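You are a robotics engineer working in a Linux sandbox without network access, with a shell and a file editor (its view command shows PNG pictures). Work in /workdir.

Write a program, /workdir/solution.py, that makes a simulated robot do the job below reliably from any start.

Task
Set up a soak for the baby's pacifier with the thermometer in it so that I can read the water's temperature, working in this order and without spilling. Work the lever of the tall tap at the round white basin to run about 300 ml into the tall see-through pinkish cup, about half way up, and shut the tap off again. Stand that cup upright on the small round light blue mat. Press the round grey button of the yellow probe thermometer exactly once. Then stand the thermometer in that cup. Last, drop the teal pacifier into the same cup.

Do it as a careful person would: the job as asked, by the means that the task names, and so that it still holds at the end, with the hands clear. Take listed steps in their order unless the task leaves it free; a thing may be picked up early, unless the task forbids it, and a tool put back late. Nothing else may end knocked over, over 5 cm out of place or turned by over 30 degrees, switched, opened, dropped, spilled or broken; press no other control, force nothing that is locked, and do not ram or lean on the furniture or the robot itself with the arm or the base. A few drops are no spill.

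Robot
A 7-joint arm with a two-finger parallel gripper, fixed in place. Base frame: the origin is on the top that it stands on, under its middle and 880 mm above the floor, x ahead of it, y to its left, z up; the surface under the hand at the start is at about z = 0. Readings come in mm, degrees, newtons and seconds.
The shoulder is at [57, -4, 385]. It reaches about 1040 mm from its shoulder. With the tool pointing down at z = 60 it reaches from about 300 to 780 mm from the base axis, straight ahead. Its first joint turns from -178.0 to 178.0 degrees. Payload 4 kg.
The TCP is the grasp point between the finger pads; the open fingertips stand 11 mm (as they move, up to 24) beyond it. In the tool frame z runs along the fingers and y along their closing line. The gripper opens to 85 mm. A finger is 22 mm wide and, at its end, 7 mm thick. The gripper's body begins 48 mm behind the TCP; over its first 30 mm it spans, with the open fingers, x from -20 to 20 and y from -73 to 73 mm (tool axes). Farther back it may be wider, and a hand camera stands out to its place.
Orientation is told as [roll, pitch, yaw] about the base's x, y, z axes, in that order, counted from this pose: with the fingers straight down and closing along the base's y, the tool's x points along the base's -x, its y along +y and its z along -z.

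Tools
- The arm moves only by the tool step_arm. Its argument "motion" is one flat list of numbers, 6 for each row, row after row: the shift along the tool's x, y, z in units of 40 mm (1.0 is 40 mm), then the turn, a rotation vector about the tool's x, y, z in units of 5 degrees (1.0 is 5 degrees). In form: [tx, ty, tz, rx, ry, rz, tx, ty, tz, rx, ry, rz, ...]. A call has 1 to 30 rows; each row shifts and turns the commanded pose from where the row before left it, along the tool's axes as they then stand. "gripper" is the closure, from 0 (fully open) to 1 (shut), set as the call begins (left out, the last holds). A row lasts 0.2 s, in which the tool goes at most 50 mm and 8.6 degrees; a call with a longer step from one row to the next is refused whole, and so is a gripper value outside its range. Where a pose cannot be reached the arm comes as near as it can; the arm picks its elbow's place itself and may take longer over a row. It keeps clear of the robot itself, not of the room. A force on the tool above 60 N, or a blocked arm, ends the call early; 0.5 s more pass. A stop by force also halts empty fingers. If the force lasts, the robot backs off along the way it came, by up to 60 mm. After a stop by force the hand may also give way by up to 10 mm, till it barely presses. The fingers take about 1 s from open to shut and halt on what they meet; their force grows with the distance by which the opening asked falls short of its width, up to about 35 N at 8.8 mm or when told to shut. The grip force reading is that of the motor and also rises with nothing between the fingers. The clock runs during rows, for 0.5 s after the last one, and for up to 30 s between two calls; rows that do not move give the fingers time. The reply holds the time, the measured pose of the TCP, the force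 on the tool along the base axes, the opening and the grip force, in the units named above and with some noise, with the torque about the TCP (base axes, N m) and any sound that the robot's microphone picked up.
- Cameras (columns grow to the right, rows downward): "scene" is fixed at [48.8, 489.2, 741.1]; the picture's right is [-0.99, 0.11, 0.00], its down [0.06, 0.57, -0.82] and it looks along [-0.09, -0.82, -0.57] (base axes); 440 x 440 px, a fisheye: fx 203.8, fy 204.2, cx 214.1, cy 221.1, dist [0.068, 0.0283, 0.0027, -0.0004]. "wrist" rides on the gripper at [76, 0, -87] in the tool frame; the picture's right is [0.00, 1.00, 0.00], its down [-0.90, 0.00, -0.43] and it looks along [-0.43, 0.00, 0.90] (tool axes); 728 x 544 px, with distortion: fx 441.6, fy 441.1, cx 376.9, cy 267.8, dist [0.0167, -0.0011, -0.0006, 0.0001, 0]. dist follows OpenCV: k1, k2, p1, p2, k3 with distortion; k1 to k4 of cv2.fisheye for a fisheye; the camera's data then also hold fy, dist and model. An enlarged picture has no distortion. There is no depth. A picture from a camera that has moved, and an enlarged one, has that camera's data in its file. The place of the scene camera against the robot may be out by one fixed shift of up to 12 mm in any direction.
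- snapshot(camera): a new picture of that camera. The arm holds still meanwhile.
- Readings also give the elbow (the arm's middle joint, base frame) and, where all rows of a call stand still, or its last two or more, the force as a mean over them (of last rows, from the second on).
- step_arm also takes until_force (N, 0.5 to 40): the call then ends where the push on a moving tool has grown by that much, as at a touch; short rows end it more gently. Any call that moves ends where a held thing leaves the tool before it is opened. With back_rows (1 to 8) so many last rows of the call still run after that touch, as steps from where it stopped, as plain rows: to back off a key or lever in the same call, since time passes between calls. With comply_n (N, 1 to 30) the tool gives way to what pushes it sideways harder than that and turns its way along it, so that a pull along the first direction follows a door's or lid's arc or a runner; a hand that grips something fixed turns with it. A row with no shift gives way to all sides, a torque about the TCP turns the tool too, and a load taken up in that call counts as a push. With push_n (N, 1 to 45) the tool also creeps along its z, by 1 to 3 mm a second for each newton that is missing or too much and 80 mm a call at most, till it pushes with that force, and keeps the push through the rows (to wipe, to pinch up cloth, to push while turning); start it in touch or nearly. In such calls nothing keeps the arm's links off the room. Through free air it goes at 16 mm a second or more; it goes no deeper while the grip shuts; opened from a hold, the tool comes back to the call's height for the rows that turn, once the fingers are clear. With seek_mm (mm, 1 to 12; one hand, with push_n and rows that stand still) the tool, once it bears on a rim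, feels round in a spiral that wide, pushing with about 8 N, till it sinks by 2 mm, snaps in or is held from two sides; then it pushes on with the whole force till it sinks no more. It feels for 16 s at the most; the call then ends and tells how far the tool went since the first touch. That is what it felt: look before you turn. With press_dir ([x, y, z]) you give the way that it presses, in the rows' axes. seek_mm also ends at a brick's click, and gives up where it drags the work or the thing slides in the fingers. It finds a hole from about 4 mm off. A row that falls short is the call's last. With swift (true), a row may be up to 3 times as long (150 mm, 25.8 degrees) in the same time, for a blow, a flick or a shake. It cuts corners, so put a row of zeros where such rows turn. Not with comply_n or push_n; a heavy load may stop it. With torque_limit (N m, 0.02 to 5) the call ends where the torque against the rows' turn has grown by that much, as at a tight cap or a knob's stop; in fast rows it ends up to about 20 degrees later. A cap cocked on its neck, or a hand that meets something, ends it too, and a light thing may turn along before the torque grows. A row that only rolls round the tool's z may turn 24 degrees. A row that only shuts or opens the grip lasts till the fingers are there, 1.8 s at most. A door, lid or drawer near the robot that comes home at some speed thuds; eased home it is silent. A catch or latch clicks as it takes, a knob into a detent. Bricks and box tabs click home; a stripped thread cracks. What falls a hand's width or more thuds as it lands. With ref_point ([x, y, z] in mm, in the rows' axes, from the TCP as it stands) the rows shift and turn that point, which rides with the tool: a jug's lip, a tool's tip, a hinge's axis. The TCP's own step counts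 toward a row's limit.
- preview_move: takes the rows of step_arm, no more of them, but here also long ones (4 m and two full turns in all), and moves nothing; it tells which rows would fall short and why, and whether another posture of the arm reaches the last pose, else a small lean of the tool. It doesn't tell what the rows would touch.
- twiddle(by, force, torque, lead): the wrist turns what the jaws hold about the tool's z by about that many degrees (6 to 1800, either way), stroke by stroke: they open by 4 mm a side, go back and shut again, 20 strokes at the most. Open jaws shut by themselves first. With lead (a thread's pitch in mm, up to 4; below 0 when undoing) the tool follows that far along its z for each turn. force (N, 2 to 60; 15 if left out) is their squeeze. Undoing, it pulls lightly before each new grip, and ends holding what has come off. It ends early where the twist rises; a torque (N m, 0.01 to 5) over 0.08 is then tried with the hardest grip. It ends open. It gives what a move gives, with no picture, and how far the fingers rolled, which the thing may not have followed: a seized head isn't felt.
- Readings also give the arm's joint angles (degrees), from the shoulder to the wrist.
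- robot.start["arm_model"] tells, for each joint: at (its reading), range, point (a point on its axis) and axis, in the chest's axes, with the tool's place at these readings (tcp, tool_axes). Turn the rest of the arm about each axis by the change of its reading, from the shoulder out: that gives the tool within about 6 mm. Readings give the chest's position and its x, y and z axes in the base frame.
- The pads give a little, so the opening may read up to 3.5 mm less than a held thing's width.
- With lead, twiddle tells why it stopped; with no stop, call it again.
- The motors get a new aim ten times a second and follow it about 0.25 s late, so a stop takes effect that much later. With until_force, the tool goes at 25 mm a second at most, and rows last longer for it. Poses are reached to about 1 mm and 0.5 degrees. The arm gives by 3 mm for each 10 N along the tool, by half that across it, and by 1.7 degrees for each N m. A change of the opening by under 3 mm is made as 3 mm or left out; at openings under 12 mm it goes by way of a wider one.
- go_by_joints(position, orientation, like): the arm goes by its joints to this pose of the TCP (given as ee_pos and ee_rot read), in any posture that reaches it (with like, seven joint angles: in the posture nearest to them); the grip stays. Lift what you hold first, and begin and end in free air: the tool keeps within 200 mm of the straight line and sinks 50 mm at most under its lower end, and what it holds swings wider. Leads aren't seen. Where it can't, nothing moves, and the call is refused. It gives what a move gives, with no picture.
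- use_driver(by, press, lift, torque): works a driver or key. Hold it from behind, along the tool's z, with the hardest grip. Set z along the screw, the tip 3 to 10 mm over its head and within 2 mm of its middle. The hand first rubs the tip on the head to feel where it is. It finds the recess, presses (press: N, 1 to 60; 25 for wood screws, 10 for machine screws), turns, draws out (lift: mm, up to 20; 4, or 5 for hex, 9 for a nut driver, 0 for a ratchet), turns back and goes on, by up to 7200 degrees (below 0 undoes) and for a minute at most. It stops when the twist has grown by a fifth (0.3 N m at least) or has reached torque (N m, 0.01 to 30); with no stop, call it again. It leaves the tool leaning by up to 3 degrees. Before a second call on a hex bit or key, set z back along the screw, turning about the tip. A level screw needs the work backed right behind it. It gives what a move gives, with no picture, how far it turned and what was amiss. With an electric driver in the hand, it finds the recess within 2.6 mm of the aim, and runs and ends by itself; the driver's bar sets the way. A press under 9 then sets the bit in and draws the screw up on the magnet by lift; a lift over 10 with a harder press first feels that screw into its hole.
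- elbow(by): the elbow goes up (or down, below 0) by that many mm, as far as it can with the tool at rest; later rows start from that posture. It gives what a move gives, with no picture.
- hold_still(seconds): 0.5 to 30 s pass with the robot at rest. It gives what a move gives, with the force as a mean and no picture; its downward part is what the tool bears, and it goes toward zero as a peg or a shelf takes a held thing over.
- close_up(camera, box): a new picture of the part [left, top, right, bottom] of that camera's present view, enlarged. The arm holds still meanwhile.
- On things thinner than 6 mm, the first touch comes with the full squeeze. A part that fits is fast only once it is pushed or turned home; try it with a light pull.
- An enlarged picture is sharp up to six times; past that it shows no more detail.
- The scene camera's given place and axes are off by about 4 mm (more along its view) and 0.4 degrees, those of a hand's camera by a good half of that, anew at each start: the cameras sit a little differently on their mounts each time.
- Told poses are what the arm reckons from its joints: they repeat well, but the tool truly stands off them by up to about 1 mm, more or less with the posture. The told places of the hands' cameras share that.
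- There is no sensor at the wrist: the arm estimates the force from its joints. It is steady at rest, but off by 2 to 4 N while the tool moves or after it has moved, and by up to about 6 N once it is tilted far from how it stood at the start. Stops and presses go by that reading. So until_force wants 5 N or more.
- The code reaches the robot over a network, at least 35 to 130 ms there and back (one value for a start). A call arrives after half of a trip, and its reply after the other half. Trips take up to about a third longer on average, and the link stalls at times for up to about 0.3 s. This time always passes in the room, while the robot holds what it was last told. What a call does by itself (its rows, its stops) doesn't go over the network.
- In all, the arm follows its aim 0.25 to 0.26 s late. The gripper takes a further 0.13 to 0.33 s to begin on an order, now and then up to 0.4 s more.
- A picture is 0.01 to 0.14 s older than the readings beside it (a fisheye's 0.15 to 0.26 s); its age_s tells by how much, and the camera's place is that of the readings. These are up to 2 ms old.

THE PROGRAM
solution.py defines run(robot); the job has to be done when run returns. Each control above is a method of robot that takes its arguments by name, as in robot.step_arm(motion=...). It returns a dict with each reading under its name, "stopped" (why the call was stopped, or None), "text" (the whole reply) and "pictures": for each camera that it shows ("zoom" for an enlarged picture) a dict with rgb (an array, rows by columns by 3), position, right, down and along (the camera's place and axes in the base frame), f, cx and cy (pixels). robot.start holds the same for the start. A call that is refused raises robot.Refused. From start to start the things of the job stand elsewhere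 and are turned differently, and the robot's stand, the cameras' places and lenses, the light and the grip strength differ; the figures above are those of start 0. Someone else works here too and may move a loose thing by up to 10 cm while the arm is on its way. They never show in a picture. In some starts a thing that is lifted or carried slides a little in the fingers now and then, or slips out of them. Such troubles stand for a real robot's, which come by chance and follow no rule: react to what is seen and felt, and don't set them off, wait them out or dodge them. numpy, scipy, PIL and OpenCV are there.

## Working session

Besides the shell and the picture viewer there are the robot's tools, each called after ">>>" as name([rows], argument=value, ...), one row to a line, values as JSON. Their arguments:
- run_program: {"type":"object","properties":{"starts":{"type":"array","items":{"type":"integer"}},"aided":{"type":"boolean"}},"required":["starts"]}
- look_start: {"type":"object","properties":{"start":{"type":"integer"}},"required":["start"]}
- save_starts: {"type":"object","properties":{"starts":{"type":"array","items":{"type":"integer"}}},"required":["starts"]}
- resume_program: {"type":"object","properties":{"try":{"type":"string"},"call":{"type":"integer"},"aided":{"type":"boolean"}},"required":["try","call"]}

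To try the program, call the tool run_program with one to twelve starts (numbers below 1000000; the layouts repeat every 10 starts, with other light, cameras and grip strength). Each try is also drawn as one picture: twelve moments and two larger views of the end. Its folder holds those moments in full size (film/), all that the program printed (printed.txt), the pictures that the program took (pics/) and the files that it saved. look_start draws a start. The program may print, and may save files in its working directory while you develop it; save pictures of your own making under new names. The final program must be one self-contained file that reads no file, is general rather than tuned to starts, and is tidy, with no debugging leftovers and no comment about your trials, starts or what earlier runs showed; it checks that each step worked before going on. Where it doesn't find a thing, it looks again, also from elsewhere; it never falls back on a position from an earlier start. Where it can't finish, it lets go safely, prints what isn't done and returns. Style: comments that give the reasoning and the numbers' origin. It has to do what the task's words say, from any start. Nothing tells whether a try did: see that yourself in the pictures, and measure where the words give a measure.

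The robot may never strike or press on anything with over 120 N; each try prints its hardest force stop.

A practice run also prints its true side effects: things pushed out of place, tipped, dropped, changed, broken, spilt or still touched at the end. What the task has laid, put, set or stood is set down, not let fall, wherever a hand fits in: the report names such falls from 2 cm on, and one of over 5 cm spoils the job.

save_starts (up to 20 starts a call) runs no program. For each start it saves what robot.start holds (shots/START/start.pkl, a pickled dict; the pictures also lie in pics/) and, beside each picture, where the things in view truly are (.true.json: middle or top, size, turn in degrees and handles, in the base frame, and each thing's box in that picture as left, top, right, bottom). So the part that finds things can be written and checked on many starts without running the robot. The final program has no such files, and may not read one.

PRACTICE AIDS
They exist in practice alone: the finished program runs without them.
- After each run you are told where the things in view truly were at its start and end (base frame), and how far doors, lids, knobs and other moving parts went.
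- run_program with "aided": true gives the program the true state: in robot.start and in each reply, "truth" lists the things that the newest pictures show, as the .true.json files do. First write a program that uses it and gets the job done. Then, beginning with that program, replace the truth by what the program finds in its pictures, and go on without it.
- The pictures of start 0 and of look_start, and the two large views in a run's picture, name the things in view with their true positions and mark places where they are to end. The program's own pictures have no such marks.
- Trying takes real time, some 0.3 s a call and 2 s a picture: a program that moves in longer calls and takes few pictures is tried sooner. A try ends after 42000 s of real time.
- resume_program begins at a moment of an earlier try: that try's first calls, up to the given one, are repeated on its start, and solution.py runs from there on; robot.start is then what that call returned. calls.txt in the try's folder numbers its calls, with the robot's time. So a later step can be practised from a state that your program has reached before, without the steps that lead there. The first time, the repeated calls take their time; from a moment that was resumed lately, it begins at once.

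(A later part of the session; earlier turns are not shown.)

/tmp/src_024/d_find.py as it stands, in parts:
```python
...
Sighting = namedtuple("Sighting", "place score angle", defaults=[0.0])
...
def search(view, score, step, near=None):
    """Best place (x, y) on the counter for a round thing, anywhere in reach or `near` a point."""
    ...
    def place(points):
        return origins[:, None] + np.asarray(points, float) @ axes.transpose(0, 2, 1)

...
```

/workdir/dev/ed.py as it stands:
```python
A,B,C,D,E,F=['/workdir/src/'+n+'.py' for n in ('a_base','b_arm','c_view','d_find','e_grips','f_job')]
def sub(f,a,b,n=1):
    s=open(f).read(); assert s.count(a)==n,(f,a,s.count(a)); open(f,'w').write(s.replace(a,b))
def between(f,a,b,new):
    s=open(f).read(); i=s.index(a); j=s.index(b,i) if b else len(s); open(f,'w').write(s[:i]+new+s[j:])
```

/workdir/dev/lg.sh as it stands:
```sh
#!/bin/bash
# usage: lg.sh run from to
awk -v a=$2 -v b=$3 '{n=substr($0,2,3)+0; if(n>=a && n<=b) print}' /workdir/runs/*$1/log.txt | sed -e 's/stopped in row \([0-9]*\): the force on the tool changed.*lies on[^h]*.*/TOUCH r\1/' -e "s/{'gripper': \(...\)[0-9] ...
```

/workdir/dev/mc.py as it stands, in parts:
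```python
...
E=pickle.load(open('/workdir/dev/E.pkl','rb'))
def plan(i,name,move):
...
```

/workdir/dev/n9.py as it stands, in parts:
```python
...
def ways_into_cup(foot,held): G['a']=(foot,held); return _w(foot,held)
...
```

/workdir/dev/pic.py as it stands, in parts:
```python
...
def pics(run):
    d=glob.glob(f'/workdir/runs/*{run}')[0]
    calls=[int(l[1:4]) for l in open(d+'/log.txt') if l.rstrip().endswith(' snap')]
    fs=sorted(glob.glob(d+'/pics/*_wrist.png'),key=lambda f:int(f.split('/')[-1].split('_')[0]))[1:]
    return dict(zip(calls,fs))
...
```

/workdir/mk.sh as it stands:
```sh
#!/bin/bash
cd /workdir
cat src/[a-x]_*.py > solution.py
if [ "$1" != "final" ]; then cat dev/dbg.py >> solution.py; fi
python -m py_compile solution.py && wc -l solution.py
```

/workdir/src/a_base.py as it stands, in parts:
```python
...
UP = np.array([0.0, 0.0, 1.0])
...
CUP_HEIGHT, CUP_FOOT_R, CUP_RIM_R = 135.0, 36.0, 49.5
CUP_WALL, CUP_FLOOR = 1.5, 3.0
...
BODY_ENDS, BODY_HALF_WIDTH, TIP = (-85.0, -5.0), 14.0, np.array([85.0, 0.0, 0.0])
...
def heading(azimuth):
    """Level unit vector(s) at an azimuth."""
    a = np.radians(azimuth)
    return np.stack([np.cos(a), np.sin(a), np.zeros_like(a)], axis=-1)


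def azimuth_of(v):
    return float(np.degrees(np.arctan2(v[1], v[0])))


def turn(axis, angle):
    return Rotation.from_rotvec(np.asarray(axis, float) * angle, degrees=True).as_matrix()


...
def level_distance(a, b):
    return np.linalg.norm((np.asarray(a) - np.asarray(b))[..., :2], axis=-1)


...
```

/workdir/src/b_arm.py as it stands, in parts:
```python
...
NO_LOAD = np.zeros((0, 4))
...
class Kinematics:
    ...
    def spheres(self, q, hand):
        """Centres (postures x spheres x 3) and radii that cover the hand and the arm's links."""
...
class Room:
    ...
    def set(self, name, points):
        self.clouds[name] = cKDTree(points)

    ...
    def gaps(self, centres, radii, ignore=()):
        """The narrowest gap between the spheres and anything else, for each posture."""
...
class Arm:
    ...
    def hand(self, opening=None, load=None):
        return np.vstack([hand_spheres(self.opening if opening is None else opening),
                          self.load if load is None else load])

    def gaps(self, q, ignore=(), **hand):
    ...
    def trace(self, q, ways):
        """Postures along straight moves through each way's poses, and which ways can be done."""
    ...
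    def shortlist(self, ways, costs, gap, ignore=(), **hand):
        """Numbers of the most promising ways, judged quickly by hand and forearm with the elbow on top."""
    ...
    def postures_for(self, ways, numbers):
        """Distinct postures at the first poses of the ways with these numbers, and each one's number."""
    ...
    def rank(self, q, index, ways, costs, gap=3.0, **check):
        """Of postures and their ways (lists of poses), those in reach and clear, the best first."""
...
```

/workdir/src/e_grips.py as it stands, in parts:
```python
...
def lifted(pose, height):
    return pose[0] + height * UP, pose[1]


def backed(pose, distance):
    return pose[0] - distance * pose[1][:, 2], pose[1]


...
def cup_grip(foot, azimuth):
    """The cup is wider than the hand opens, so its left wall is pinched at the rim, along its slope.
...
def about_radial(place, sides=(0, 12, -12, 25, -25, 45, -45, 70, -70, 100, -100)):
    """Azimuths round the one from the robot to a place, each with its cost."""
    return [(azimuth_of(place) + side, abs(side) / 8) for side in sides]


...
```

```bash
cd /workdir; cat > /tmp/e.py <<'EOF'
exec(open('/workdir/dev/ed.py').read())
between(E,'def ways_into_cup','def ways_to_pacifier','''def ways_into_cup(foot, held):
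    """The tip goes down the cup's middle; then the body leans on the far rim, display upward.

    `held` is the thermometer's (middle, axes) in the tool frame. It meets the rim at a lean of 14.
    A hand that ends up level would touch the near rim, unless it stays 15 mm back and 10 higher.
    """
    endings = ((13, 0, 0, 0), (6, 0, 0, 14), (13, 15, 10, 20))  # lean, back, higher, cost
    ways, costs = [], []
    for (azimuth, cost), (lean, back, higher, extra) in itertools.product(about_radial(foot), endings):
        hanging = np.column_stack([-UP, heading(azimuth - 90), -heading(azimuth)])
        tips = [(CUP_HEIGHT + 35) * UP, 30 * UP, (CUP_FLOOR + 5 + higher) * UP - back * heading(azimuth)]
        way = []
        for tip, angle in zip(tips, (6, 6, lean)):
            axes = turn(heading(azimuth + 90), angle) @ hanging @ held[1].T
            way.append((foot + tip - axes @ (held[0] + held[1] @ TIP), axes))
        ways.append(way + [backed(lifted(way[-1], 45), 55)])
        costs.append(cost + extra)
    return ways, costs


''')
EOF
python /tmp/e.py; cat > dev/n11.py <<'EOF'
__name__='x'; exec(open('/workdir/dev/mc.py').read())
for i,mv in ((8,[-46,43,0]),(14,[53,7,-11]),(8,[-78,6,27]),(8,[-58,76,9])): print(i,*plan(i,'thermometer',mv),sep=' | ')
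s=Sighting(*E[2][1]); print(s); print(plan(2,'thermometer',[195.7-s.place[0],-213.2-s.place[1],311.8-s.angle]))
for i in E: print(i,*plan(i,None,None),sep=' | ')
EOF
python dev/n11.py
```

```text
8 | button #34 c32 g60 e136-137 | thermo #6 c45 g60 e138-139 | into #5 c22 g14 e110-126
14 | button #17 c33 g8 e139-140 | thermo #7 c68 g-1! e118-119 | into #23 c29 g7 e87-100
8 | button #34 c32 g60 e141-142 | thermo #7 c68 g58 e136-137 | into #14 c23 g7 e99-113
8 | button #34 c32 g60 e138-139 | thermo #6 c45 g60 e141-141 | into #5 c22 g14 e110-126
Sighting(place=array([ 272.7, -269.4,    7. ]), score=np.float32(0.8642751), angle=np.float64(313.69664))
['button #34 c32 g35 e137-137', 'thermo #6 c45 g18 e139-140', 'into #5 c22 g14 e111-125']
10 | cup #1 c2 g60 e107-108 | carry #0 c0 g19 e53-108 | lever #0 c0 g14 e54-78 | cupB #0 c0 g24 e52-53 | carry #0 c0 g19 e53-127 | button #0 c0 g60 e139-140 | thermo #0 c0 g60 e127-128 | into #12 c3 g18 e124-132 | paci #1759 c12 g25 e104-111 | drop #5 c7 g17 e108-110
1 | cup #1 c2 g60 e126-126 | carry #0 c0 g19 e80-126 | lever #0 c0 g14 e78-96 | cupB #0 c0 g24 e80-80 | carry #12 c3 g19 e80-128 | button #24 c6 g60 e121-121 | thermo #0 c0 g60 e118-119 | into #15 c6 g18 e120-123 | paci #1425 c7 g23 e102-103 | drop #85 c7 g9 e100-106
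2 | cup #0 c0 g60 e109-110 | carry #0 c0 g19 e41-110 | lever #0 c0 g14 e38-67 | cupB #0 c0 g24 e40-41 | carry #0 c0 g18 e41-117 | button #6 c3 g41 e139-140 | thermo #3 c11 g17 e138-139 | into #0 c0 g15 e120-133 | paci #1708 c3 g26 e88-90 | drop #80 c25 g13 e72-78
3 | cup #1 c2 g60 e115-115 | carry #0 c0 g19 e66-115 | lever #0 c0 g14 e70-90 | cupB #0 c0 g24 e65-66 | carry #0 c0 g14 e66-124 | button #0 c0 g22 e122-122 | thermo #0 c0 g19 e106-107 | into #6 c2 g18 e125-133 | paci #1115 c5 g14 e13-15 | drop #85 c7 g17 e75-81
14 | cup #0 c0 g60 e89-90 | carry #0 c0 g18 e53-90 | lever #0 c0 g14 e54-78 | cupB #0 c0 g24 e52-53 | carry #12 c3 g19 e53-132 | button #0 c0 g29 e132-132 | thermo #0 c0 g27 e131-131 | into #15 c6 g18 e128-131 | paci #2307 c8 g18 e13-26 | drop #0 c0 g6 e92-97
5 | cup #0 c0 g60 e132-133 | carry #0 c0 g19 e50-133 | lever #0 c0 g14 e57-80 | cupB #0 c0 g24 e49-50 | carry #0 c0 g18 e50-117 | button #0 c0 g25 e135-135 | thermo #0 c0 g21 e119-120 | into #0 c0 g18 e122-132 | paci #1205 c3 g23 e102-103 | drop #85 c7 g11 e57-63
6 | cup #1 c2 g60 e118-119 | carry #0 c0 g19 e80-119 | lever #0 c0 g14 e78-96 | cupB #0 c0 g24 e80-80 | carry #18 c6 g19 e80-121 | button #12 c3 g32 e135-135 | thermo #0 c0 g47 e135-136 | into #15 c6 g18 e129-131 | paci #1416 c5 g14 e86-87 | drop #5 c7 g15 e112-119
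17 | cup #1 c2 g60 e106-106 | carry #0 c0 g19 e50-106 | lever #0 c0 g14 e57-80 | cupB #0 c0 g24 e49-50 | carry #6 c2 g15 e50-111 | button #12 c3 g25 e116-117 | thermo #0 c0 g12 e99-100 | into #0 c0 g18 e119-129 | paci #2585 c5 g9 e25-29 | drop #85 c7 g5 e67-73
8 | cup #2 c2 g60 e136-137 | carry #0 c0 g19 e80-137 | lever #0 c0 g14 e78-96 | cupB #1 c2 g25 e82-82 | carry #0 c0 g15 e82-113 | button #1 c10 g27 e137-137 | thermo #5 c26 g14 e136-137 | into #2 c20 g21 e117-132 | paci #1820 c5 g27 e111-115 | drop #85 c7 g5 e84-89
9 | cup #1 c2 g60 e114-115 | carry #0 c0 g19 e53-115 | lever #0 c0 g14 e54-78 | cupB #0 c0 g24 e52-53 | carry #3 c2 g17 e53-120 | button #0 c0 g60 e136-136 | thermo #0 c0 g60 e127-128 | into #0 c0 g18 e120-130 | paci #1628 c8 g5 e36-42 | drop #5 c7 g19 e86-91
```

```bash
cd /workdir; cat > dev/n11.py <<'EOF'
__name__='x'; exec(open('/workdir/dev/mc.py').read())
G={}
_J=Job
def Job(r): G['j']=_J(r); return G['j']
_w=ways_to_drop
def ways_to_drop(*a): G['a']=a; return _w(*a)
_p=ways_to_pacifier
def ways_to_pacifier(*a):
    G['p']=a; G['cl']=dict(G['j'].room.clouds); return _p(*a)
def detail(arm,ways,costs,clouds,n,**ck):
    old=arm.room.clouds; arm.room.clouds=clouds
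    R=arm.rank(*arm.postures_for(ways,arm.shortlist(ways,costs,3,**ck)),ways,costs,**ck); seen=set(); H=arm.hand(opening=32,load=NO_LOAD)
    for k,q in R:
        if k in seen: continue
        seen.add(k); P,_=arm.trace(q[None],[ways[k]]); C,r=arm.model.spheres(P[0],H)
        print('    ',k,'c%.0f g%.0f'%(costs[k],arm.gaps(P[0],**ck).min()),P[0,-1].round(),{n:(round(float((t.query(C)[0]-r).min())),int((t.query(C)[0]-r).min(0).argmin())) for n,t in clouds.items() if (t.query(C)[0]-r).min()<22 and n!='pacifier'})
        if len(seen)>=n: break
    arm.room.clouds=old
for i in (14,17,8,9):
    print(i,*plan(i,'pacifier',[0,0,0]) or plan(i,None,None),sep=' | '); arm=G['j'].arm
    if i==9: detail(arm,*_p(*G['p']),G['cl'],6,opening=32,ignore=('pacifier','counter'))
    else: detail(arm,*_w(*G['a']),arm.room.clouds,4,opening=32,load=NO_LOAD)
EOF
python dev/n11.py
```

```text
14 | thermo #0 c0 g27 e131-131 | into #15 c6 g18 e128-131 | paci #2307 c8 g18 e13-26 | drop #0 c0 g6 e92-97
     0 c0 g6 [-23.  45. -24.  97.  -0.  47. 145.] {'cup': (13, 13), 'thermometer': (6, 0)}
     2 c5 g6 [-17.  37. -22. 111.  12.  28. 129.] {'cup': (13, 13), 'thermometer': (6, 0)}
     85 c7 g5 [-24.  41. -23. 104.  -4.  38. 131.] {'cup': (13, 13), 'thermometer': (5, 3)}
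     5 c7 g5 [-20.  47. -25.  91.   4.  56. 159.] {'cup': (13, 16), 'thermometer': (5, 0)}
17 | cup #1 c2 g60 e106-106 | carry #0 c0 g19 e50-106 | lever #0 c0 g14 e57-80 | cupB #0 c0 g24 e49-50 | carry #6 c2 g15 e50-111 | button #12 c3 g25 e116-117 | thermo #0 c0 g12 e99-100 | into #0 c0 g18 e119-129 | paci #2585 c5 g9 e25-29 | drop #85 c7 g5 e67-73
     85 c7 g5 [28. 51. -7. 73.  5. 49. 56.] {'cup': (13, 13), 'thermometer': (5, 3)}
     0 c0 g4 [ 25.  52. -10.  72.   5.  51.  77.] {'cup': (13, 13), 'thermometer': (4, 3)}
     86 c12 g5 [ 14.  50. -17.  83.  -6.  36.  72.] {'cup': (13, 13), 'thermometer': (5, 3)}
     1 c5 g4 [ 13.  54. -18.  74.  -7.  48.  93.] {'cup': (12, 13), 'thermometer': (4, 6)}
8 | thermo #5 c26 g14 e136-137 | into #2 c20 g21 e117-132 | paci #1820 c5 g27 e111-115 | drop #85 c7 g5 e84-89
     85 c7 g5 [-1. 46. -1. 89. -0. 25.  2.] {'cup': (18, 13), 'thermometer': (5, 3)}
     86 c12 g5 [ -3.  44.  -2. 106.  -0.  -5.   3.] {'cup': (19, 13), 'thermometer': (5, 3)}
     87 c12 g5 [-1. 54. -0. 67.  0. 54.  2.] {'cup': (18, 13), 'thermometer': (5, 3)}
     88 c17 g5 [ -2.  48.  -1. 118.   3. -36.  -0.] {'cup': (18, 14), 'thermometer': (5, 3)}
9 | thermo #0 c0 g60 e127-128 | into #0 c0 g18 e120-130 | paci #1628 c8 g5 e36-42 | drop #5 c7 g19 e86-91
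     1628 c8 g5 [-25.  79.   9.  36.  11.  51. -30.] {'basin': (6, 21), 'clutter': (5, 12)}
     1621 c7 g7 [-28.  86.   6.  19.  10.  66. -27.] {'basin': (7, 21), 'clutter': (10, 11)}
     1521 c6 g6 [-29.  86.   7.  19.   6.  66. -35.] {'basin': (13, 21), 'clutter': (6, 8)}
```

```bash
cd /workdir; ./mk.sh
```

```text
1843 solution.py
```

>>> run_program(starts=[132,136,137,143,148,149])

```text
start 132: the program ran to its end; ended at 406 s after 220 calls; force stops 0; side effects: none; picture: runs/028_start132/film.png
truly, at the start (base frame, mm): measuring cup middle [548.0, -447.0, 68.0], turned -134.0 degrees; drip mat middle [325.0, -572.0, 2.0], turned 3.0 degrees; probe thermometer start button middle [222.0, -217.0, 16.0], slid to -0.0 (shut 0.0, open 2.0); probe thermometer middle [273.0, -269.0, 7.0], turned -46.0 degrees; pacifier middle [401.0, -471.0, 17.0], turned -112.0 degrees; worn toothbrush head middle [-72.0, -369.0, 186.0], turned 135.0 degrees; ultrasonic cleaner lid middle [-10.0, -576.0, 106.0], turned to -0.0 degrees (shut 0.0, open 105.0); electric toothbrush start button middle [-63.0, -360.0, 100.0], slid to -0.0 (shut 0.0, open 2.0); ultrasonic cleaner start button middle [6.0, -475.0, 53.0], slid to -0.0 (shut 0.0, open 3.0); electric toothbrush middle [-74.0, -371.0, 83.0], turned 135.0 degrees; battery cover middle [140.0, -730.0, 162.0], turned to -0.0 degrees (shut 0.0, open 120.0); ultrasonic cleaner middle [0.0, -566.0, 50.0], turned 135.0 degrees; retainer tablet middle [11.0, -414.0, 5.0], turned -135.0 degrees; dental retainer middle [81.0, -403.0, 5.0], turned 155.0 degrees; silver brooch middle [134.0, -488.0, 11.0], turned 135.0 degrees; toothbrush charger middle [-124.0, -442.0, 23.0], turned 135.0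 degrees
truly, at the end (base frame, mm): measuring cup middle [329.0, -567.0, 72.0], turned -133.0 degrees; drip mat middle [325.0, -572.0, 2.0], turned 3.0 degrees; probe thermometer start button middle [343.0, -596.0, 155.0], slid to -0.0 (shut 0.0, open 2.0); probe thermometer middle [329.0, -577.0, 85.0], turned 123.0 degrees; pacifier middle [314.0, -548.0, 69.0], turned -54.0 degrees; battery cover middle [140.0, -730.0, 162.0], turned to -0.0 degrees (shut 0.0, open 120.0); gold bangle middle [209.0, -527.0, 9.0], turned 135.0 degrees; battery middle [163.0, -601.0, 25.0], turned 135.0 degrees; automatic soap dispenser middle [174.0, -696.0, 85.0], turned 135.0 degrees; jewelry dish middle [180.0, -498.0, 7.0], turned 135.0 degrees; rechargeable battery middle [177.0, -643.0, 25.0], turned 135.0 degrees; silver brooch middle [134.0, -488.0, 11.0], turned 135.0 degrees; ultrasonic cleaner lid middle [-10.0, -576.0, 106.0], turned to -0.0 degrees (shut 0.0, open 105.0); ultrasonic cleaner start button middle [6.0, -475.0, 53.0], slid to -0.0 (shut 0.0, open 3.0); dental retainer middle [81.0, -403.0, 5.0], turned 155.0 degrees; ultrasonic cleaner middle [0.0, -566.0, 50.0], turned 135.0 degrees
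truly, parts that move: probe thermometer start button slides from 0 (shut) to 2 (open) mm: -0 at the start, -0 to -0 on the way, -0 at the end; ultrasonic cleaner lid turns from 0 (shut) to 105 (open) degrees: -0 at the start, -0 to -0 on the way, -0 at the end; electric toothbrush start button slides from 0 (shut) to 2 (open) mm: -0 at the start, -0 to -0 on the way, -0 at the end; ultrasonic cleaner start button slides from 0 (shut) to 3 (open) mm: -0 at the start, -0 to -0 on the way, -0 at the end; battery cover turns from 0 (shut) to 120 (open) degrees: -0 at the start, -0 to -0 on the way, -0 at the end; toothpaste tube lid turns from 0 (shut) to 150 (open) degrees: -0 at the start, -0 to -0 on the way, -0 at the end; toothpaste tube lid turns from 0 (shut) to 150 (open) degrees: -0 at the start, -0 to -0 on the way, -0 at the end; toothpaste tube lid turns from 0 (shut) to 150 (open) degrees: -0 at the start, -0 to -0 on the way, -0 at the end
The cup holds about 299 ml.
All done.

start 136: the program ran to its end; ended at 445 s after 208 calls; force stops 0; side effects: none; picture: runs/028_start136/film.png
truly, at the start (base frame, mm): measuring cup middle [682.0, 56.0, 68.0], turned 118.0 degrees; drip mat middle [498.0, -72.0, 2.0], turned -133.0 degrees; probe thermometer middle [370.0, 42.0, 7.0], turned -62.0 degrees; pacifier middle [617.0, -94.0, 17.0], turned -12.0 degrees
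truly, at the end (base frame, mm): measuring cup middle [497.0, -69.0, 72.0], turned 79.0 degrees; drip mat middle [498.0, -72.0, 2.0], turned -133.0 degrees; probe thermometer start button middle [523.0, -50.0, 154.0], slid to -0.0 (shut 0.0, open 2.0); probe thermometer middle [503.0, -63.0, 85.0], turned -146.0 degrees; pacifier middle [493.0, -96.0, 69.0], turned 32.0 degrees; gold bangle middle [420.0, -225.0, 9.0], turned 180.0 degrees; jewelry dish middle [380.0, -225.0, 7.0], turned 180.0 degrees; battery cover middle [515.0, -418.0, 162.0], turned to -0.0 degrees (shut 0.0, open 120.0); battery middle [440.0, -310.0, 25.0], turned 180.0 degrees; silver brooch middle [340.0, -250.0, 11.0], turned 180.0 degrees; rechargeable battery middle [480.0, -330.0, 25.0], turned 180.0 degrees; automatic soap dispenser middle [515.0, -369.0, 85.0], turned 180.0 degrees; dental retainer middle [243.0, -228.0, 5.0], turned -160.0 degrees; ultrasonic cleaner lid middle [300.0, -414.0, 106.0], turned to -0.0 degrees (shut 0.0, open 105.0); ultrasonic cleaner middle [300.0, -400.0, 50.0], turned 180.0 degrees; retainer tablet middle [200.0, -285.0, 5.0], turned -90.0 degrees
truly, parts that move: toothpaste tube lid turns from 0 (shut) to 150 (open) degrees: -0 at the start, -0 to -0 on the way, -0 at the end; battery cover turns from 0 (shut) to 120 (open) degrees: -0 at the start, -0 to -0 on the way, -0 at the end; ultrasonic cleaner lid turns from 0 (shut) to 105 (open) degrees: -0 at the start, -0 to -0 on the way, -0 at the end; counter tap turns from 0 (shut) to 45 (open) degrees: 0 at the start, 0 to 13.4 on the way, 0 at the end; ultrasonic cleaner start button slides from 0 (shut) to 3 (open) mm: -0 at the start, -0 to -0 on the way, -0 at the end; probe thermometer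 start button slides from 0 (shut) to 2 (open) mm: -0 at the start, -0 to -0 on the way, -0 at the end; electric toothbrush start button slides from 0 (shut) to 2 (open) mm: -0 at the start, -0 to -0 on the way, -0 at the end; nail care drawer slides from 0 (shut) to 380 (open) mm: 0 at the start, 0 to 0 on the way, 0 at the end
The cup holds about 294 ml.
Trying to stand the thermometer in the cup: the arm did not get to [336. 108.  78.] (stopped in row 3: the held thing left the tool; the commanded pose is now the measured one).
All done.

start 137: the program ran to its end; ended at 462 s after 210 calls; force stops 0; side effects: none; picture: runs/028_start137/film.png
truly, at the start (base frame, mm): measuring cup middle [468.0, 552.0, 68.0], turned 61.0 degrees; drip mat middle [604.0, 341.0, 2.0], turned -65.0 degrees; probe thermometer start button middle [386.0, 228.0, 16.0], slid to -0.0 (shut 0.0, open 2.0); probe thermometer middle [324.0, 189.0, 7.0], turned -148.0 degrees; pacifier middle [770.0, 241.0, 17.0], turned 19.0 degrees
truly, at the end (base frame, mm): measuring cup middle [597.0, 343.0, 72.0], turned 18.0 degrees; drip mat middle [604.0, 341.0, 2.0], turned -65.0 degrees; probe thermometer start button middle [626.0, 359.0, 163.0], slid to -0.0 (shut 0.0, open 2.0); probe thermometer middle [617.0, 354.0, 91.0], turned -150.0 degrees; pacifier middle [600.0, 331.0, 63.0], turned 32.0 degrees; battery cover middle [730.0, 140.0, 162.0], turned to -0.0 degrees (shut 0.0, open 120.0); automatic soap dispenser middle [696.0, 174.0, 85.0], turned -135.0 degrees; battery middle [601.0, 163.0, 25.0], turned -135.0 degrees; gold bangle middle [527.0, 209.0, 9.0], turned -135.0 degrees; rechargeable battery middle [643.0, 177.0, 25.0], turned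 -135.0 degrees; jewelry dish middle [498.0, 181.0, 7.0], turned -135.0 degrees; silver brooch middle [488.0, 135.0, 11.0], turned -135.0 degrees; ultrasonic cleaner lid middle [576.0, -10.0, 106.0], turned to -0.0 degrees (shut 0.0, open 105.0); ultrasonic cleaner middle [566.0, 0.0, 50.0], turned -135.0 degrees; dental retainer middle [403.0, 82.0, 5.0], turned -115.0 degrees; worn toothbrush head middle [369.0, -72.0, 186.0], turned -135.0 degrees
truly, parts that move: probe thermometer start button slides from 0 (shut) to 2 (open) mm: -0 at the start, -0 to -0 on the way, -0 at the end; lens solution bottle lid turns from 0 (shut) to 150 (open) degrees: -0 at the start, -0 to -0 on the way, -0 at the end; face wash tube lid turns from 0 (shut) to 150 (open) degrees: -0 at the start, -0 to -0 on the way, -0 at the end; lens solution bottle lid turns from 0 (shut) to 150 (open) degrees: -0 at the start, -0 to -0 on the way, -0 at the end; toothpaste tube lid turns from 0 (shut) to 150 (open) degrees: -0 at the start, -0 to -0 on the way, -0 at the end; battery cover turns from 0 (shut) to 120 (open) degrees: -0 at the start, -0 to -0 on the way, -0 at the end; lens solution bottle lid turns from 0 (shut) to 150 (open) degrees: -0 at the start, -0 to -0 on the way, -0 at the end; counter tap turns from 0 (shut) to 45 (open) degrees: 0 at the start, 0 to 12.7 on the way, 0 at the end
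The cup holds about 307 ml.
All done.

start 143: the program ran to its end; ended at 434 s after 209 calls; force stops 0; side effects: none; picture: runs/028_start143/film.png
truly, at the start (base frame, mm): measuring cup middle [445.0, 513.0, 68.0], turned 59.0 degrees; drip mat middle [524.0, 367.0, 2.0], turned 84.0 degrees; probe thermometer start button middle [330.0, 250.0, 16.0], slid to -0.0 (shut 0.0, open 2.0); probe thermometer middle [262.0, 224.0, 7.0], turned -158.0 degrees; toothpaste tube middle [651.0, -75.0, 558.0], turned -126.0 degrees; battery cover middle [695.0, 105.0, 162.0], turned to -0.0 degrees (shut 0.0, open 120.0); worn toothbrush head middle [334.0, -108.0, 186.0], turned -135.0 degrees; ultrasonic cleaner lid middle [540.0, -45.0, 106.0], turned to -0.0 degrees (shut 0.0, open 105.0); gold bangle middle [491.0, 173.0, 9.0], turned -135.0 degrees; jewelry dish middle [463.0, 145.0, 7.0], turned -135.0 degrees; silver brooch middle [453.0, 99.0, 11.0], turned -135.0 degrees; battery middle [566.0, 128.0, 25.0], turned -135.0 degrees; ultrasonic cleaner start button middle [440.0, -30.0, 53.0], slid to -0.0 (shut 0.0, open 3.0); automatic soap dispenser middle [660.0, 139.0, 85.0], turned -135.0 degrees; rechargeable battery middle [608.0, 142.0, 25.0], turned -135.0 degrees; dental retainer middle [368.0, 46.0, 5.0], turned -115.0 degrees
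truly, at the end (base frame, mm): measuring cup middle [518.0, 370.0, 72.0], turned 40.0 degrees; drip mat middle [524.0, 367.0, 2.0], turned 84.0 degrees; probe thermometer start button middle [544.0, 387.0, 154.0], slid to -0.0 (shut 0.0, open 2.0); probe thermometer middle [523.0, 375.0, 85.0], turned -149.0 degrees; pacifier middle [511.0, 343.0, 59.0], turned -4.0 degrees; gold bangle middle [491.0, 173.0, 9.0], turned -135.0 degrees; battery cover middle [695.0, 105.0, 162.0], turned to -0.0 degrees (shut 0.0, open 120.0); battery middle [566.0, 128.0, 25.0], turned -135.0 degrees; jewelry dish middle [463.0, 145.0, 7.0], turned -135.0 degrees; rechargeable battery middle [608.0, 142.0, 25.0], turned -135.0 degrees; automatic soap dispenser middle [660.0, 139.0, 85.0], turned -135.0 degrees; silver brooch middle [453.0, 99.0, 11.0], turned -135.0 degrees; ultrasonic cleaner lid middle [540.0, -45.0, 106.0], turned to -0.0 degrees (shut 0.0, open 105.0); dental retainer middle [368.0, 46.0, 5.0], turned -115.0 degrees; ultrasonic cleaner middle [531.0, -35.0, 50.0], turned -135.0 degrees; worn toothbrush head middle [334.0, -108.0, 186.0], turned -135.0 degrees
truly, parts that move: probe thermometer start button slides from 0 (shut) to 2 (open) mm: -0 at the start, -0 to -0 on the way, -0 at the end; battery cover turns from 0 (shut) to 120 (open) degrees: -0 at the start, -0 to -0 on the way, -0 at the end; ultrasonic cleaner lid turns from 0 (shut) to 105 (open) degrees: -0 at the start, -0 to -0 on the way, -0 at the end; ultrasonic cleaner start button slides from 0 (shut) to 3 (open) mm: -0 at the start, -0 to -0 on the way, -0 at the end; lens solution bottle lid turns from 0 (shut) to 150 (open) degrees: -0 at the start, -0 to -0 on the way, -0 at the end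; counter tap turns from 0 (shut) to 45 (open) degrees: 0 at the start, 0 to 12.9 on the way, 0 at the end; electric toothbrush start button slides from 0 (shut) to 2 (open) mm: -0 at the start, -0 to -0 on the way, -0 at the end; tweezers leg turns from 0 (shut) to 6 (open) degrees: -0 at the start, -0 to -0 on the way, -0 at the end
The cup holds about 303 ml.
Trying to stand the thermometer in the cup: the arm did not get to [331. 251.  78.] (stopped in row 3: the held thing left the tool; the commanded pose is now the measured one).
All done.

start 148: the program ran to its end; ended at 516 s after 243 calls; force stops 0; side effects: none; picture: runs/028_start148/film.png
truly, at the start (base frame, mm): measuring cup middle [531.0, 66.0, 68.0], turned -88.0 degrees; drip mat middle [705.0, -4.0, 2.0], turned 99.0 degrees; probe thermometer start button middle [294.0, -36.0, 16.0], slid to -0.0 (shut 0.0, open 2.0); probe thermometer middle [361.0, -66.0, 7.0], turned -25.0 degrees; pacifier middle [557.0, -193.0, 17.0], turned 139.0 degrees
truly, at the end (base frame, mm): measuring cup middle [703.0, 2.0, 72.0], turned -34.0 degrees; drip mat middle [705.0, -3.0, 2.0], turned 98.0 degrees; probe thermometer start button middle [735.0, 2.0, 154.0], slid to -0.0 (shut 0.0, open 2.0); probe thermometer middle [710.0, 2.0, 84.0], turned 180.0 degrees; pacifier middle [677.0, 8.0, 73.0], turned -162.0 degrees; gold bangle middle [420.0, -225.0, 9.0], turned 180.0 degrees; rechargeable battery middle [480.0, -330.0, 25.0], turned 180.0 degrees; automatic soap dispenser middle [515.0, -369.0, 85.0], turned 180.0 degrees; battery middle [440.0, -310.0, 25.0], turned 180.0 degrees; jewelry dish middle [380.0, -225.0, 7.0], turned 180.0 degrees; silver brooch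 middle [340.0, -250.0, 11.0], turned 180.0 degrees
truly, parts that move: probe thermometer start button slides from 0 (shut) to 2 (open) mm: -0 at the start, -0 to -0 on the way, -0 at the end; battery cover turns from 0 (shut) to 120 (open) degrees: -0 at the start, -0 to -0 on the way, -0 at the end; counter tap turns from 0 (shut) to 45 (open) degrees: 0 at the start, 0 to 12.8 on the way, 0 at the end; ultrasonic cleaner lid turns from 0 (shut) to 105 (open) degrees: -0 at the start, -0 to -0 on the way, -0 at the end; ultrasonic cleaner start button slides from 0 (shut) to 3 (open) mm: -0 at the start, -0 to -0 on the way, -0 at the end; electric toothbrush start button slides from 0 (shut) to 2 (open) mm: -0 at the start, -0 to -0 on the way, -0 at the end; tweezers leg turns from 0 (shut) to 6 (open) degrees: -0 at the start, -0 to -0 on the way, -0 at the end
The cup holds about 304 ml.
All done.

start 149: the program ran to its end; ended at 413 s after 190 calls; force stops 0; side effects: none; picture: runs/028_start149/film.png
truly, at the start (base frame, mm): measuring cup middle [702.0, 64.0, 68.0], turned 26.0 degrees; drip mat middle [665.0, -208.0, 2.0], turned -107.0 degrees; probe thermometer start button middle [347.0, 57.0, 16.0], slid to -0.0 (shut 0.0, open 2.0); probe thermometer middle [329.0, -14.0, 7.0], turned -104.0 degrees; pacifier middle [703.0, -453.0, 17.0], turned -27.0 degrees
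truly, at the end (base frame, mm): measuring cup middle [652.0, -205.0, 72.0], turned 17.0 degrees; drip mat middle [665.0, -208.0, 2.0], turned -107.0 degrees; probe thermometer start button middle [683.0, -214.0, 154.0], slid to -0.0 (shut 0.0, open 2.0); probe thermometer middle [660.0, -206.0, 85.0], turned 163.0 degrees; pacifier middle [624.0, -209.0, 69.0], turned -49.0 degrees; battery cover middle [615.0, -418.0, 162.0], turned to -0.0 degrees (shut 0.0, open 120.0); automatic soap dispenser middle [615.0, -369.0, 85.0], turned 180.0 degrees; battery middle [540.0, -310.0, 25.0], turned 180.0 degrees; rechargeable battery middle [580.0, -330.0, 25.0], turned 180.0 degrees; gold bangle middle [520.0, -225.0, 9.0], turned 180.0 degrees; jewelry dish middle [480.0, -225.0, 7.0], turned 180.0 degrees; ultrasonic cleaner lid middle [400.0, -414.0, 106.0], turned to -0.0 degrees (shut 0.0, open 105.0); silver brooch middle [440.0, -250.0, 11.0], turned 180.0 degrees; ultrasonic cleaner start button middle [340.0, -332.0, 53.0], slid to -0.0 (shut 0.0, open 3.0); ultrasonic cleaner middle [400.0, -400.0, 50.0], turned 180.0 degrees; dental retainer middle [343.0, -228.0, 5.0], turned -160.0 degrees
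truly, parts that move: probe thermometer start button slides from 0 (shut) to 2 (open) mm: -0 at the start, -0 to -0 on the way, -0 at the end; toothpaste tube lid turns from 0 (shut) to 150 (open) degrees: -0 at the start, -0 to -0 on the way, -0 at the end; battery cover turns from 0 (shut) to 120 (open) degrees: -0 at the start, -0 to -0 on the way, -0 at the end; counter tap turns from 0 (shut) to 45 (open) degrees: 0 at the start, 0 to 12.8 on the way, 0 at the end; ultrasonic cleaner lid turns from 0 (shut) to 105 (open) degrees: -0 at the start, -0 to -0 on the way, -0 at the end; ultrasonic cleaner start button slides from 0 (shut) to 3 (open) mm: -0 at the start, -0 to -0 on the way, -0 at the end; electric toothbrush start button slides from 0 (shut) to 2 (open) mm: -0 at the start, -0 to -0 on the way, -0 at the end; nail care drawer slides from 0 (shut) to 380 (open) mm: 0 at the start, 0 to 0 on the way, 0 at the end
The cup holds about 300 ml.
All done.
```

```bash
cd /workdir; for r in 028_start136 028_start143; do n=$(grep "left the tool" runs/$r/log.txt | head -1 | cut -c2-4); dev/lg.sh $r $((n-5)) $((n+8)) | grep -v "^.*> \|snap"; echo; done; n=$(grep "> carry_cup" runs/028_start149/log.txt | tail -1 | cut -c2-4); dev/lg.sh 028_start149 $((n-3)) $((n+22)) | grep -v "snap"; grep fit_basin runs/028_start149/log.txt
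```

```text
[131 288.9] < find_thermometer S([371.9 40.9 7. ], 0.98, 298.1) 
[132 290.2] step 1 p [336.8 107.8 78.1] w 52.4 F [-1.5 0.1 -1.4] 
[132 290.2] < come_over (([336.3 107.7 78.2], arr(3, 3)), ([336.3 107.7 28.2], arr(3, 3))) 
[133 292.8] step 10 {'until_force': 8} p [335.9 108.2 28.3] w 52.4 F [-0.3 0.7 0.7] 
[134 294.3] step 2 g1.0 p [335.8 108.1 28.3] w 28.1 F [-0.2 0.5 0.8] 
[134 294.3] < take ([-68.1 -0.1 40.4], arr(3, 3)) 
[136 295.7] step 3 p [337.5 107.9 78.6] w 0.0 F [-1.1 0.4 -1. ] stopped in row 3: the held thing left the tool; the commanded pose is now the measured one
[136 295.7] < lower_thermometer FAILED the arm did not get to [336. 108. 78.] (stopped in row 3: the held thing left the tool; the commanded pose is now the measured one)
[136 295.7] < stand_thermometer FAILED the arm did not get to [336. 108. 78.] (stopped in row 3: the held thing left the tool; the commanded pose is now the measured one)
[137 296.6] step 2 g1.0 p [337.5 107.9 78.7] w 0.0 F [-1.7 -0.3 -1.5] 
[138 298.6] step 7 p [337.6 107.6 210.5] w 0.0 F [-0.8 0.9 -1.3] 
[139 302.4] go_b p [448.8 -62.6 321. ] w 0.0 F [-1.1 0. -0.9] q [ -5 6 5 120 -2 36 4] 
[140 304.6] step 2 g0.0 p [448.8 -62.5 320.9] w 85.2 F [-1.1 0.2 -0.9] 
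[140 304.6] < reach look at [495. -69. 66.] way 12 of 90 cost 16.7 gap [60.] cpu 0.3
[141 304.6] < find_cup S([494.1 -69.6 4. ], 0.90, 0.0) 
[141 304.6] < locate S([494.1 -69.6 4. ], 0.90, 0.0) 
[141 304.6] < find_mat_under S([592.1 -92.9 4. ], 0.08, 0.0) 
[142 310.3] go_b p [ 364.1 -133.7 214.6] w 85.2 F [-0.3 1.9 -0.4] q [-54 28 -16 118 -18 46 72] 
[143 314.5] go_b p [ 343.5 -203.6 255.1] w 85.2 F [-1.4 2.6 -3.4] q [-104 51 -38 116 -34 55 140] 
[144 317.4] step 12 {'until_force': 10} p [ 325.9 -221. 204.6] w 85.2 F [-1.3 3.5 -2.9] 
[144 317.4] < reach look at [494. -70. 44.] way 36 of 90 cost 5.0 gap [34.] cpu 1.0

[126 281.5] < find_thermometer S([260.7 223.3 7. ], 0.89, 201.5) 
[127 282.6] step 1 p [331.3 251. 79.1] w 52.5 F [ 1.7 0.3 -1.6] 
[127 282.6] < come_over (([331.1 251.1 78.2], arr(3, 3)), ([331.1 251.1 28.2], arr(3, 3))) 
[128 285.3] step 11 {'until_force': 8} p [332. 251.7 27.7] w 52.5 F [-1.9 0.7 -0.5] 
[129 287.1] step 2 g1.0 p [331.3 251.3 27.9] w 27.9 F [-1.5 0.9 -0.3] 
[129 287.1] < take ([-68.2 0.6 39.5], arr(3, 3)) 
[131 288.5] step 3 p [331. 251.2 78.1] w 0.0 F [-1.3 0.2 0.3] stopped in row 3: the held thing left the tool; the commanded pose is now the measured one
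[131 288.5] < lower_thermometer FAILED the arm did not get to [331. 251. 78.] (stopped in row 3: the held thing left the tool; the commanded pose is now the measured one)
[131 288.5] < stand_thermometer FAILED the arm did not get to [331. 251. 78.] (stopped in row 3: the held thing left the tool; the commanded pose is now the measured one)
[132 289.5] step 2 g1.0 p [331.1 251.2 77.9] w 0.0 F [-1.3 0.3 0.3] 
[133 291.5] step 7 p [331. 251.1 211. ] w 0.0 F [ 0.4 0.4 -1.2] 
[134 295.1] go_b p [436.9 312.8 303.8] w 0.0 F [-2.2 -0.2 -1.2] q [ 45 15 5 120 6 15 -11] 
[135 297.3] step 2 g0.0 p [436.8 312.7 303.6] w 85.3 F [-2.3 -0.1 -1.2] 
[135 297.3] < reach look at [520. 373. 66.] way 6 of 90 cost 8.0 gap [60.] cpu 0.6
[136 297.3] < find_cup S([517.2 369.7 4. ], 0.63, 0.0) 
[136 297.3] < locate S([517.2 369.7 4. ], 0.63, 0.0) 
[136 297.3] < find_mat_under S([522.8 368.2 4. ], 0.66, 0.0) 
[136 297.3] < mat_under_cup S([522.8 368.2 4. ], 0.66, 0.0) 
[136 297.3] < off_mat 5.78 
[137 299.4] go_b p [418.1 372.4 286.9] w 85.3 F [-1.3 0. 0.2] q [ 57 21 9 113 9 20 -22] 
[137 299.4] < reach look at [517. 370. 104.] way 0 of 90 cost 0.0 gap [60.] cpu 0.5
[139 301.1] step 5 p [487. 274.6 287.1] w 85.3 F [-1.1 1. -1.2] 

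[ 97 229.9] step 1 p [ 912.6 -257.7 210. ] w 38.5 F [ 0.2 -0.1 1.6] 
[ 97 229.9] < come_over (([ 912.5 -257.1 210. ], arr(3, 3)), ([ 912.5 -257.1 135. ], arr(3, 3))) 
[ 98 233.7] step 16 {'until_force': 8} p [ 912.7 -257. 134.8] w 38.5 F [ 0.6 -0.1 3.5] 
[ 99 235.6] step 2 g1.0 p [ 913. -257.4 136.9] w 10.9 F [-0.2 -0.3 5.3] 
[ 99 235.6] < take ([-94.8 29.7 87.3], arr(3, 3)) 
[100 237.0] step 4 p [ 912. -257.1 159.5] w 10.9 F [ 1.2 0.2 -1.8] 
[100 237.0] > carry_cup ([ 664.6 -207.7 4. ])
[101 247.1] step 21 p [ 645.6 -161.9 274.7] w 10.9 F [ 1.4 -1.2 -3.1] 
[102 252.7] step 25 {'until_force': 8} p [ 644. -161.8 151.9] w 10.9 F [-0.8 0.7 -1.1] 
[103 254.5] step 6 {'until_force': 6.0} p [ 654.9 -163.3 152.1] w 10.9 F [-0.8 -0.4 -1.1] 
[103 254.5] > set_down (([ 655.7 -163. 127. ], arr(3, 3)))
[104 257.2] step 12 {'until_force': 6} p [ 656.2 -163. 130. ] w 10.9 F [ 1.7 -0.8 1.3] TOUCH r10
[105 258.4] step 5 {'until_force': 6} p [ 655.9 -162.8 129.9] w 10.9 F [ 1.4 0.7 -0.2] TOUCH r3
[105 258.4] > release ((([ 655.9 -162.8 204.9], arr(3, 3))))
[106 260.1] step 2 g0.5 p [ 655.6 -163.4 129.5] w 38.0 F [1. 0.9 0.6] 
[107 261.5] step 4 p [ 656.1 -162.9 205.7] w 38.5 F [-0.6 -0.7 1.7] 
[107 261.5] > mat_under_cup ()
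[107 261.5] > locate (cup)
[108 263.9] go_b p [ 514.7 -162. 276.9] w 38.5 F [-1.4 0.2 2.1] q [-25 18 -4 135 5 -15 -1] 
[109 265.7] step 2 g0.0 p [ 515. -161.8 276.9] w 85.3 F [-0.1 -0.9 3. ] 
[109 265.7] < reach look at [ 658. -207. 66.] way 0 of 90 cost 0.0 gap [60.] cpu 0.5
[110 265.7] < find_cup S([ 655.3 -206.5 4. ], 0.72, 0.0) 
[110 265.7] < locate S([ 655.3 -206.5 4. ], 0.72, 0.0) 
[110 265.7] < find_mat_under S([ 664.1 -207.5 4. ], 0.72, 0.0) 
[110 265.7] < mat_under_cup S([ 664.1 -207.5 4. ], 0.72, 0.0) 
[110 265.7] > off_mat ()
[110 265.7] < off_mat 6.51 
[110 265.7] > press_button ()
[110 265.7] > come_over (thermometer, function, 52)
[110 265.7] > locate (thermometer)
[111 269.7] go_b p [345.1 -12.4 193.3] w 85.3 F [ 0.3 0.5 -0.4] q [ -3 21 0 131 1 31 0] 
[111 269.7] < reach look at [329. -12. 14.] way 12 of 90 cost 16.7 gap [60.] cpu 0.5
[112 269.7] < find_thermometer S([330.8 -14. 7. ], 0.82, 257.3) 
[112 269.7] < locate S([330.8 -14. 7. ], 0.82, 257.3) 
[113 271.9] step 2 g0.3 p [345.3 -12.4 193. ] w 52.5 F [ 0.4 0.4 -0.3] 
[114 274.8] go_b p [346. 57.7 86.6] w 52.5 F [0.2 1.3 1.9] q [ 8 40 -5 136 35 6 31] 
[114 274.8] < reach the thermometer way 0 of 36 cost 0.0 gap [60.] cpu 0.4
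[115 274.8] < find_thermometer S([327.1 -14.9 7. ], 0.97, 255.7) 
[116 276.0] step 1 p [346.3 55.5 86.9] w 52.5 F [-0.1 1.3 -0.1] 
[116 276.0] < come_over (([345.1 55.8 87. ], arr(3, 3)), ([345.1 55.8 42. ], arr(3, 3))) 
[116 276.0] < display_is_lit False 
[117 278.0] step 2 g1.0 p [345.9 55.6 87.4] w 0.0 F [2.1 1.5 0.6] 
[118 279.4] step 4 p [344.7 55.7 50. ] w 0.0 F [1.5 2.8 0. ] 
[119 284.3] step 19 {'until_force': 10, 'back_rows': 4} p [345.7 55.9 63.3] w 0.0 F [1.2 2. 0.2] heard: click
[120 285.1] step 1 p [344.7 55.9 87.8] w 0.0 F [-0.1 2.1 1.8] 
[121 287.1] step 2 g0.3 p [344.7 55.8 87.4] w 52.0 F [0. 2.1 1.9] 
[122 287.1] < find_thermometer S([327.4 -14.8 7. ], 0.97, 255.6) 
[122 287.1] < display_is_lit True 
[122 287.1] > stand_thermometer (False)
[122 287.1] > lower_thermometer ()
[122 287.1] > take (thermometer, function, 52)
[122 287.1] > come_over (thermometer, function, 52)
[122 287.1] > locate (thermometer)
[  7   16.4] < fit_basin (Basin([ 900.4 -232.4], 0.6), 0.80) 
[  9   20.4] < fit_basin (Basin([ 900.6 -232.4], 0.5), 0.80) 
```

```bash
cd /workdir; cat > dev/n12.py <<'EOF'
exec(open('/workdir/dev/off.py').read())
rows=[]
for d in sorted(glob.glob('/workdir/runs/02[3489]_start1*')+glob.glob('/workdir/runs/03?_start1*')):
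    L=open(d+'/log.txt').read().splitlines(); run=d.split('/')[-1]; P=pics(run)
    for k,l in enumerate(L):
        if '> carry_cup' in l:
            goal=np.array(re.search(r'\[(.*)\]',l[12:]).group(1).split(),float)
            rel=next((j for j in range(k,min(k+14,len(L))) if '> release' in L[j]),None)
            if rel is None or goal[2]>8: continue
            m=re.search(r'p \[(.*?)\] w ([\d.]+)',L[rel-1]); p=np.array(m.group(1).split(),float); w=float(m.group(2))
            f=next(x for x in L[rel:] if '< find_cup' in x); c=np.array(re.search(r'S\(\[(.*?)\]',f).group(1).split(),float)
            # azimuth of the grip from the commanded offset
            best=min((np.linalg.norm((cup_grip(goal,a)[0]-4*np.clip(12-w,0,5)*heading(a)-p)[:2]),a) for a,_ in about_radial(goal)) 
            a=best[1]; nom=p-cup_grip(np.zeros(3),a)[0]; e=(c-nom)@turn(UP,a)
            print(run,'w',w,'side %.0f fit %.1f'%(a-azimuth_of(goal),best[0]),'z %.1f'%(p[2]-127),'ahead %.1f left %.1f'%(e[0],e[1]),'off %.1f'%level_distance(c,goal))
EOF
python dev/n12.py
```

```text
023_start122 w 8.8 side -12 fit 1.9 z 7.4 ahead 20.3 left 6.0 off 8.1
023_start124 w 10.5 side -25 fit 3.6 z 6.1 ahead 1.2 left 8.7 off 10.8
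023_start124 w 11.7 side -25 fit 4.9 z 2.6 ahead -2.2 left 5.9 off 4.7
023_start126 w 8.3 side -45 fit 6.7 z 8.5 ahead 16.3 left 5.8 off 12.0
023_start126 w 13.1 side 70 fit 1.4 z 1.5 ahead 1.4 left 4.7 off 4.9
023_start128 w 11.5 side 0 fit 2.3 z 2.1 ahead 1.0 left 1.5 off 3.4
024_start130 w 11.5 side 0 fit 1.3 z 3.0 ahead -2.9 left 1.4 off 4.6
024_start131 w 11.2 side -25 fit 0.9 z 2.6 ahead -1.3 left 1.6 off 4.8
024_start132 w 9.3 side 0 fit 0.7 z 7.9 ahead 8.8 left -0.8 off 1.5
024_start133 w 9.7 side -12 fit 0.2 z 5.9 ahead 4.8 left 4.5 off 6.5
024_start134 w 10.8 side -25 fit 1.1 z 2.9 ahead -4.2 left 0.1 off 9.8
024_start134 w 10.5 side -25 fit 1.1 z 3.2 ahead -1.4 left 3.8 off 7.7
024_start135 w 10.8 side 0 fit 1.1 z 3.2 ahead 1.5 left -0.9 off 2.3
024_start136 w 8.8 side -45 fit 1.6 z 8.4 ahead 16.2 left 3.2 off 6.0
024_start137 w 11.2 side 12 fit 4.9 z 3.5 ahead -6.2 left 2.4 off 6.7
024_start138 w 12.0 side 0 fit 1.4 z 2.5 ahead -0.4 left 0.8 off 2.3
024_start139 w 11.5 side 0 fit 2.6 z 3.3 ahead 0.4 left 0.5 off 4.2
028_start132 w 10.7 side 0 fit 0.6 z 6.4 ahead 5.3 left 6.2 off 6.7
028_start136 w 10.0 side -45 fit 0.3 z 4.9 ahead 3.9 left 0.1 off 4.2
028_start137 w 11.2 side 0 fit 3.8 z 5.1 ahead -1.5 left 5.2 off 5.6
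028_start143 w 8.4 side 0 fit 0.3 z 7.9 ahead 14.8 left 6.5 off 6.5
028_start148 w 7.7 side 0 fit 2.0 z 12.8 ahead 26.2 left 8.9 off 14.2
028_start148 w 5.3 side 0 fit 1.1 z 17.6 ahead 9.9 left 0.6 off 9.9
028_start148 w 11.7 side 0 fit 0.5 z 2.8 ahead 1.2 left 2.5 off 2.9
028_start149 w 10.9 side 25 fit 4.3 z 2.9 ahead -8.4 left 0.3 off 9.4
```

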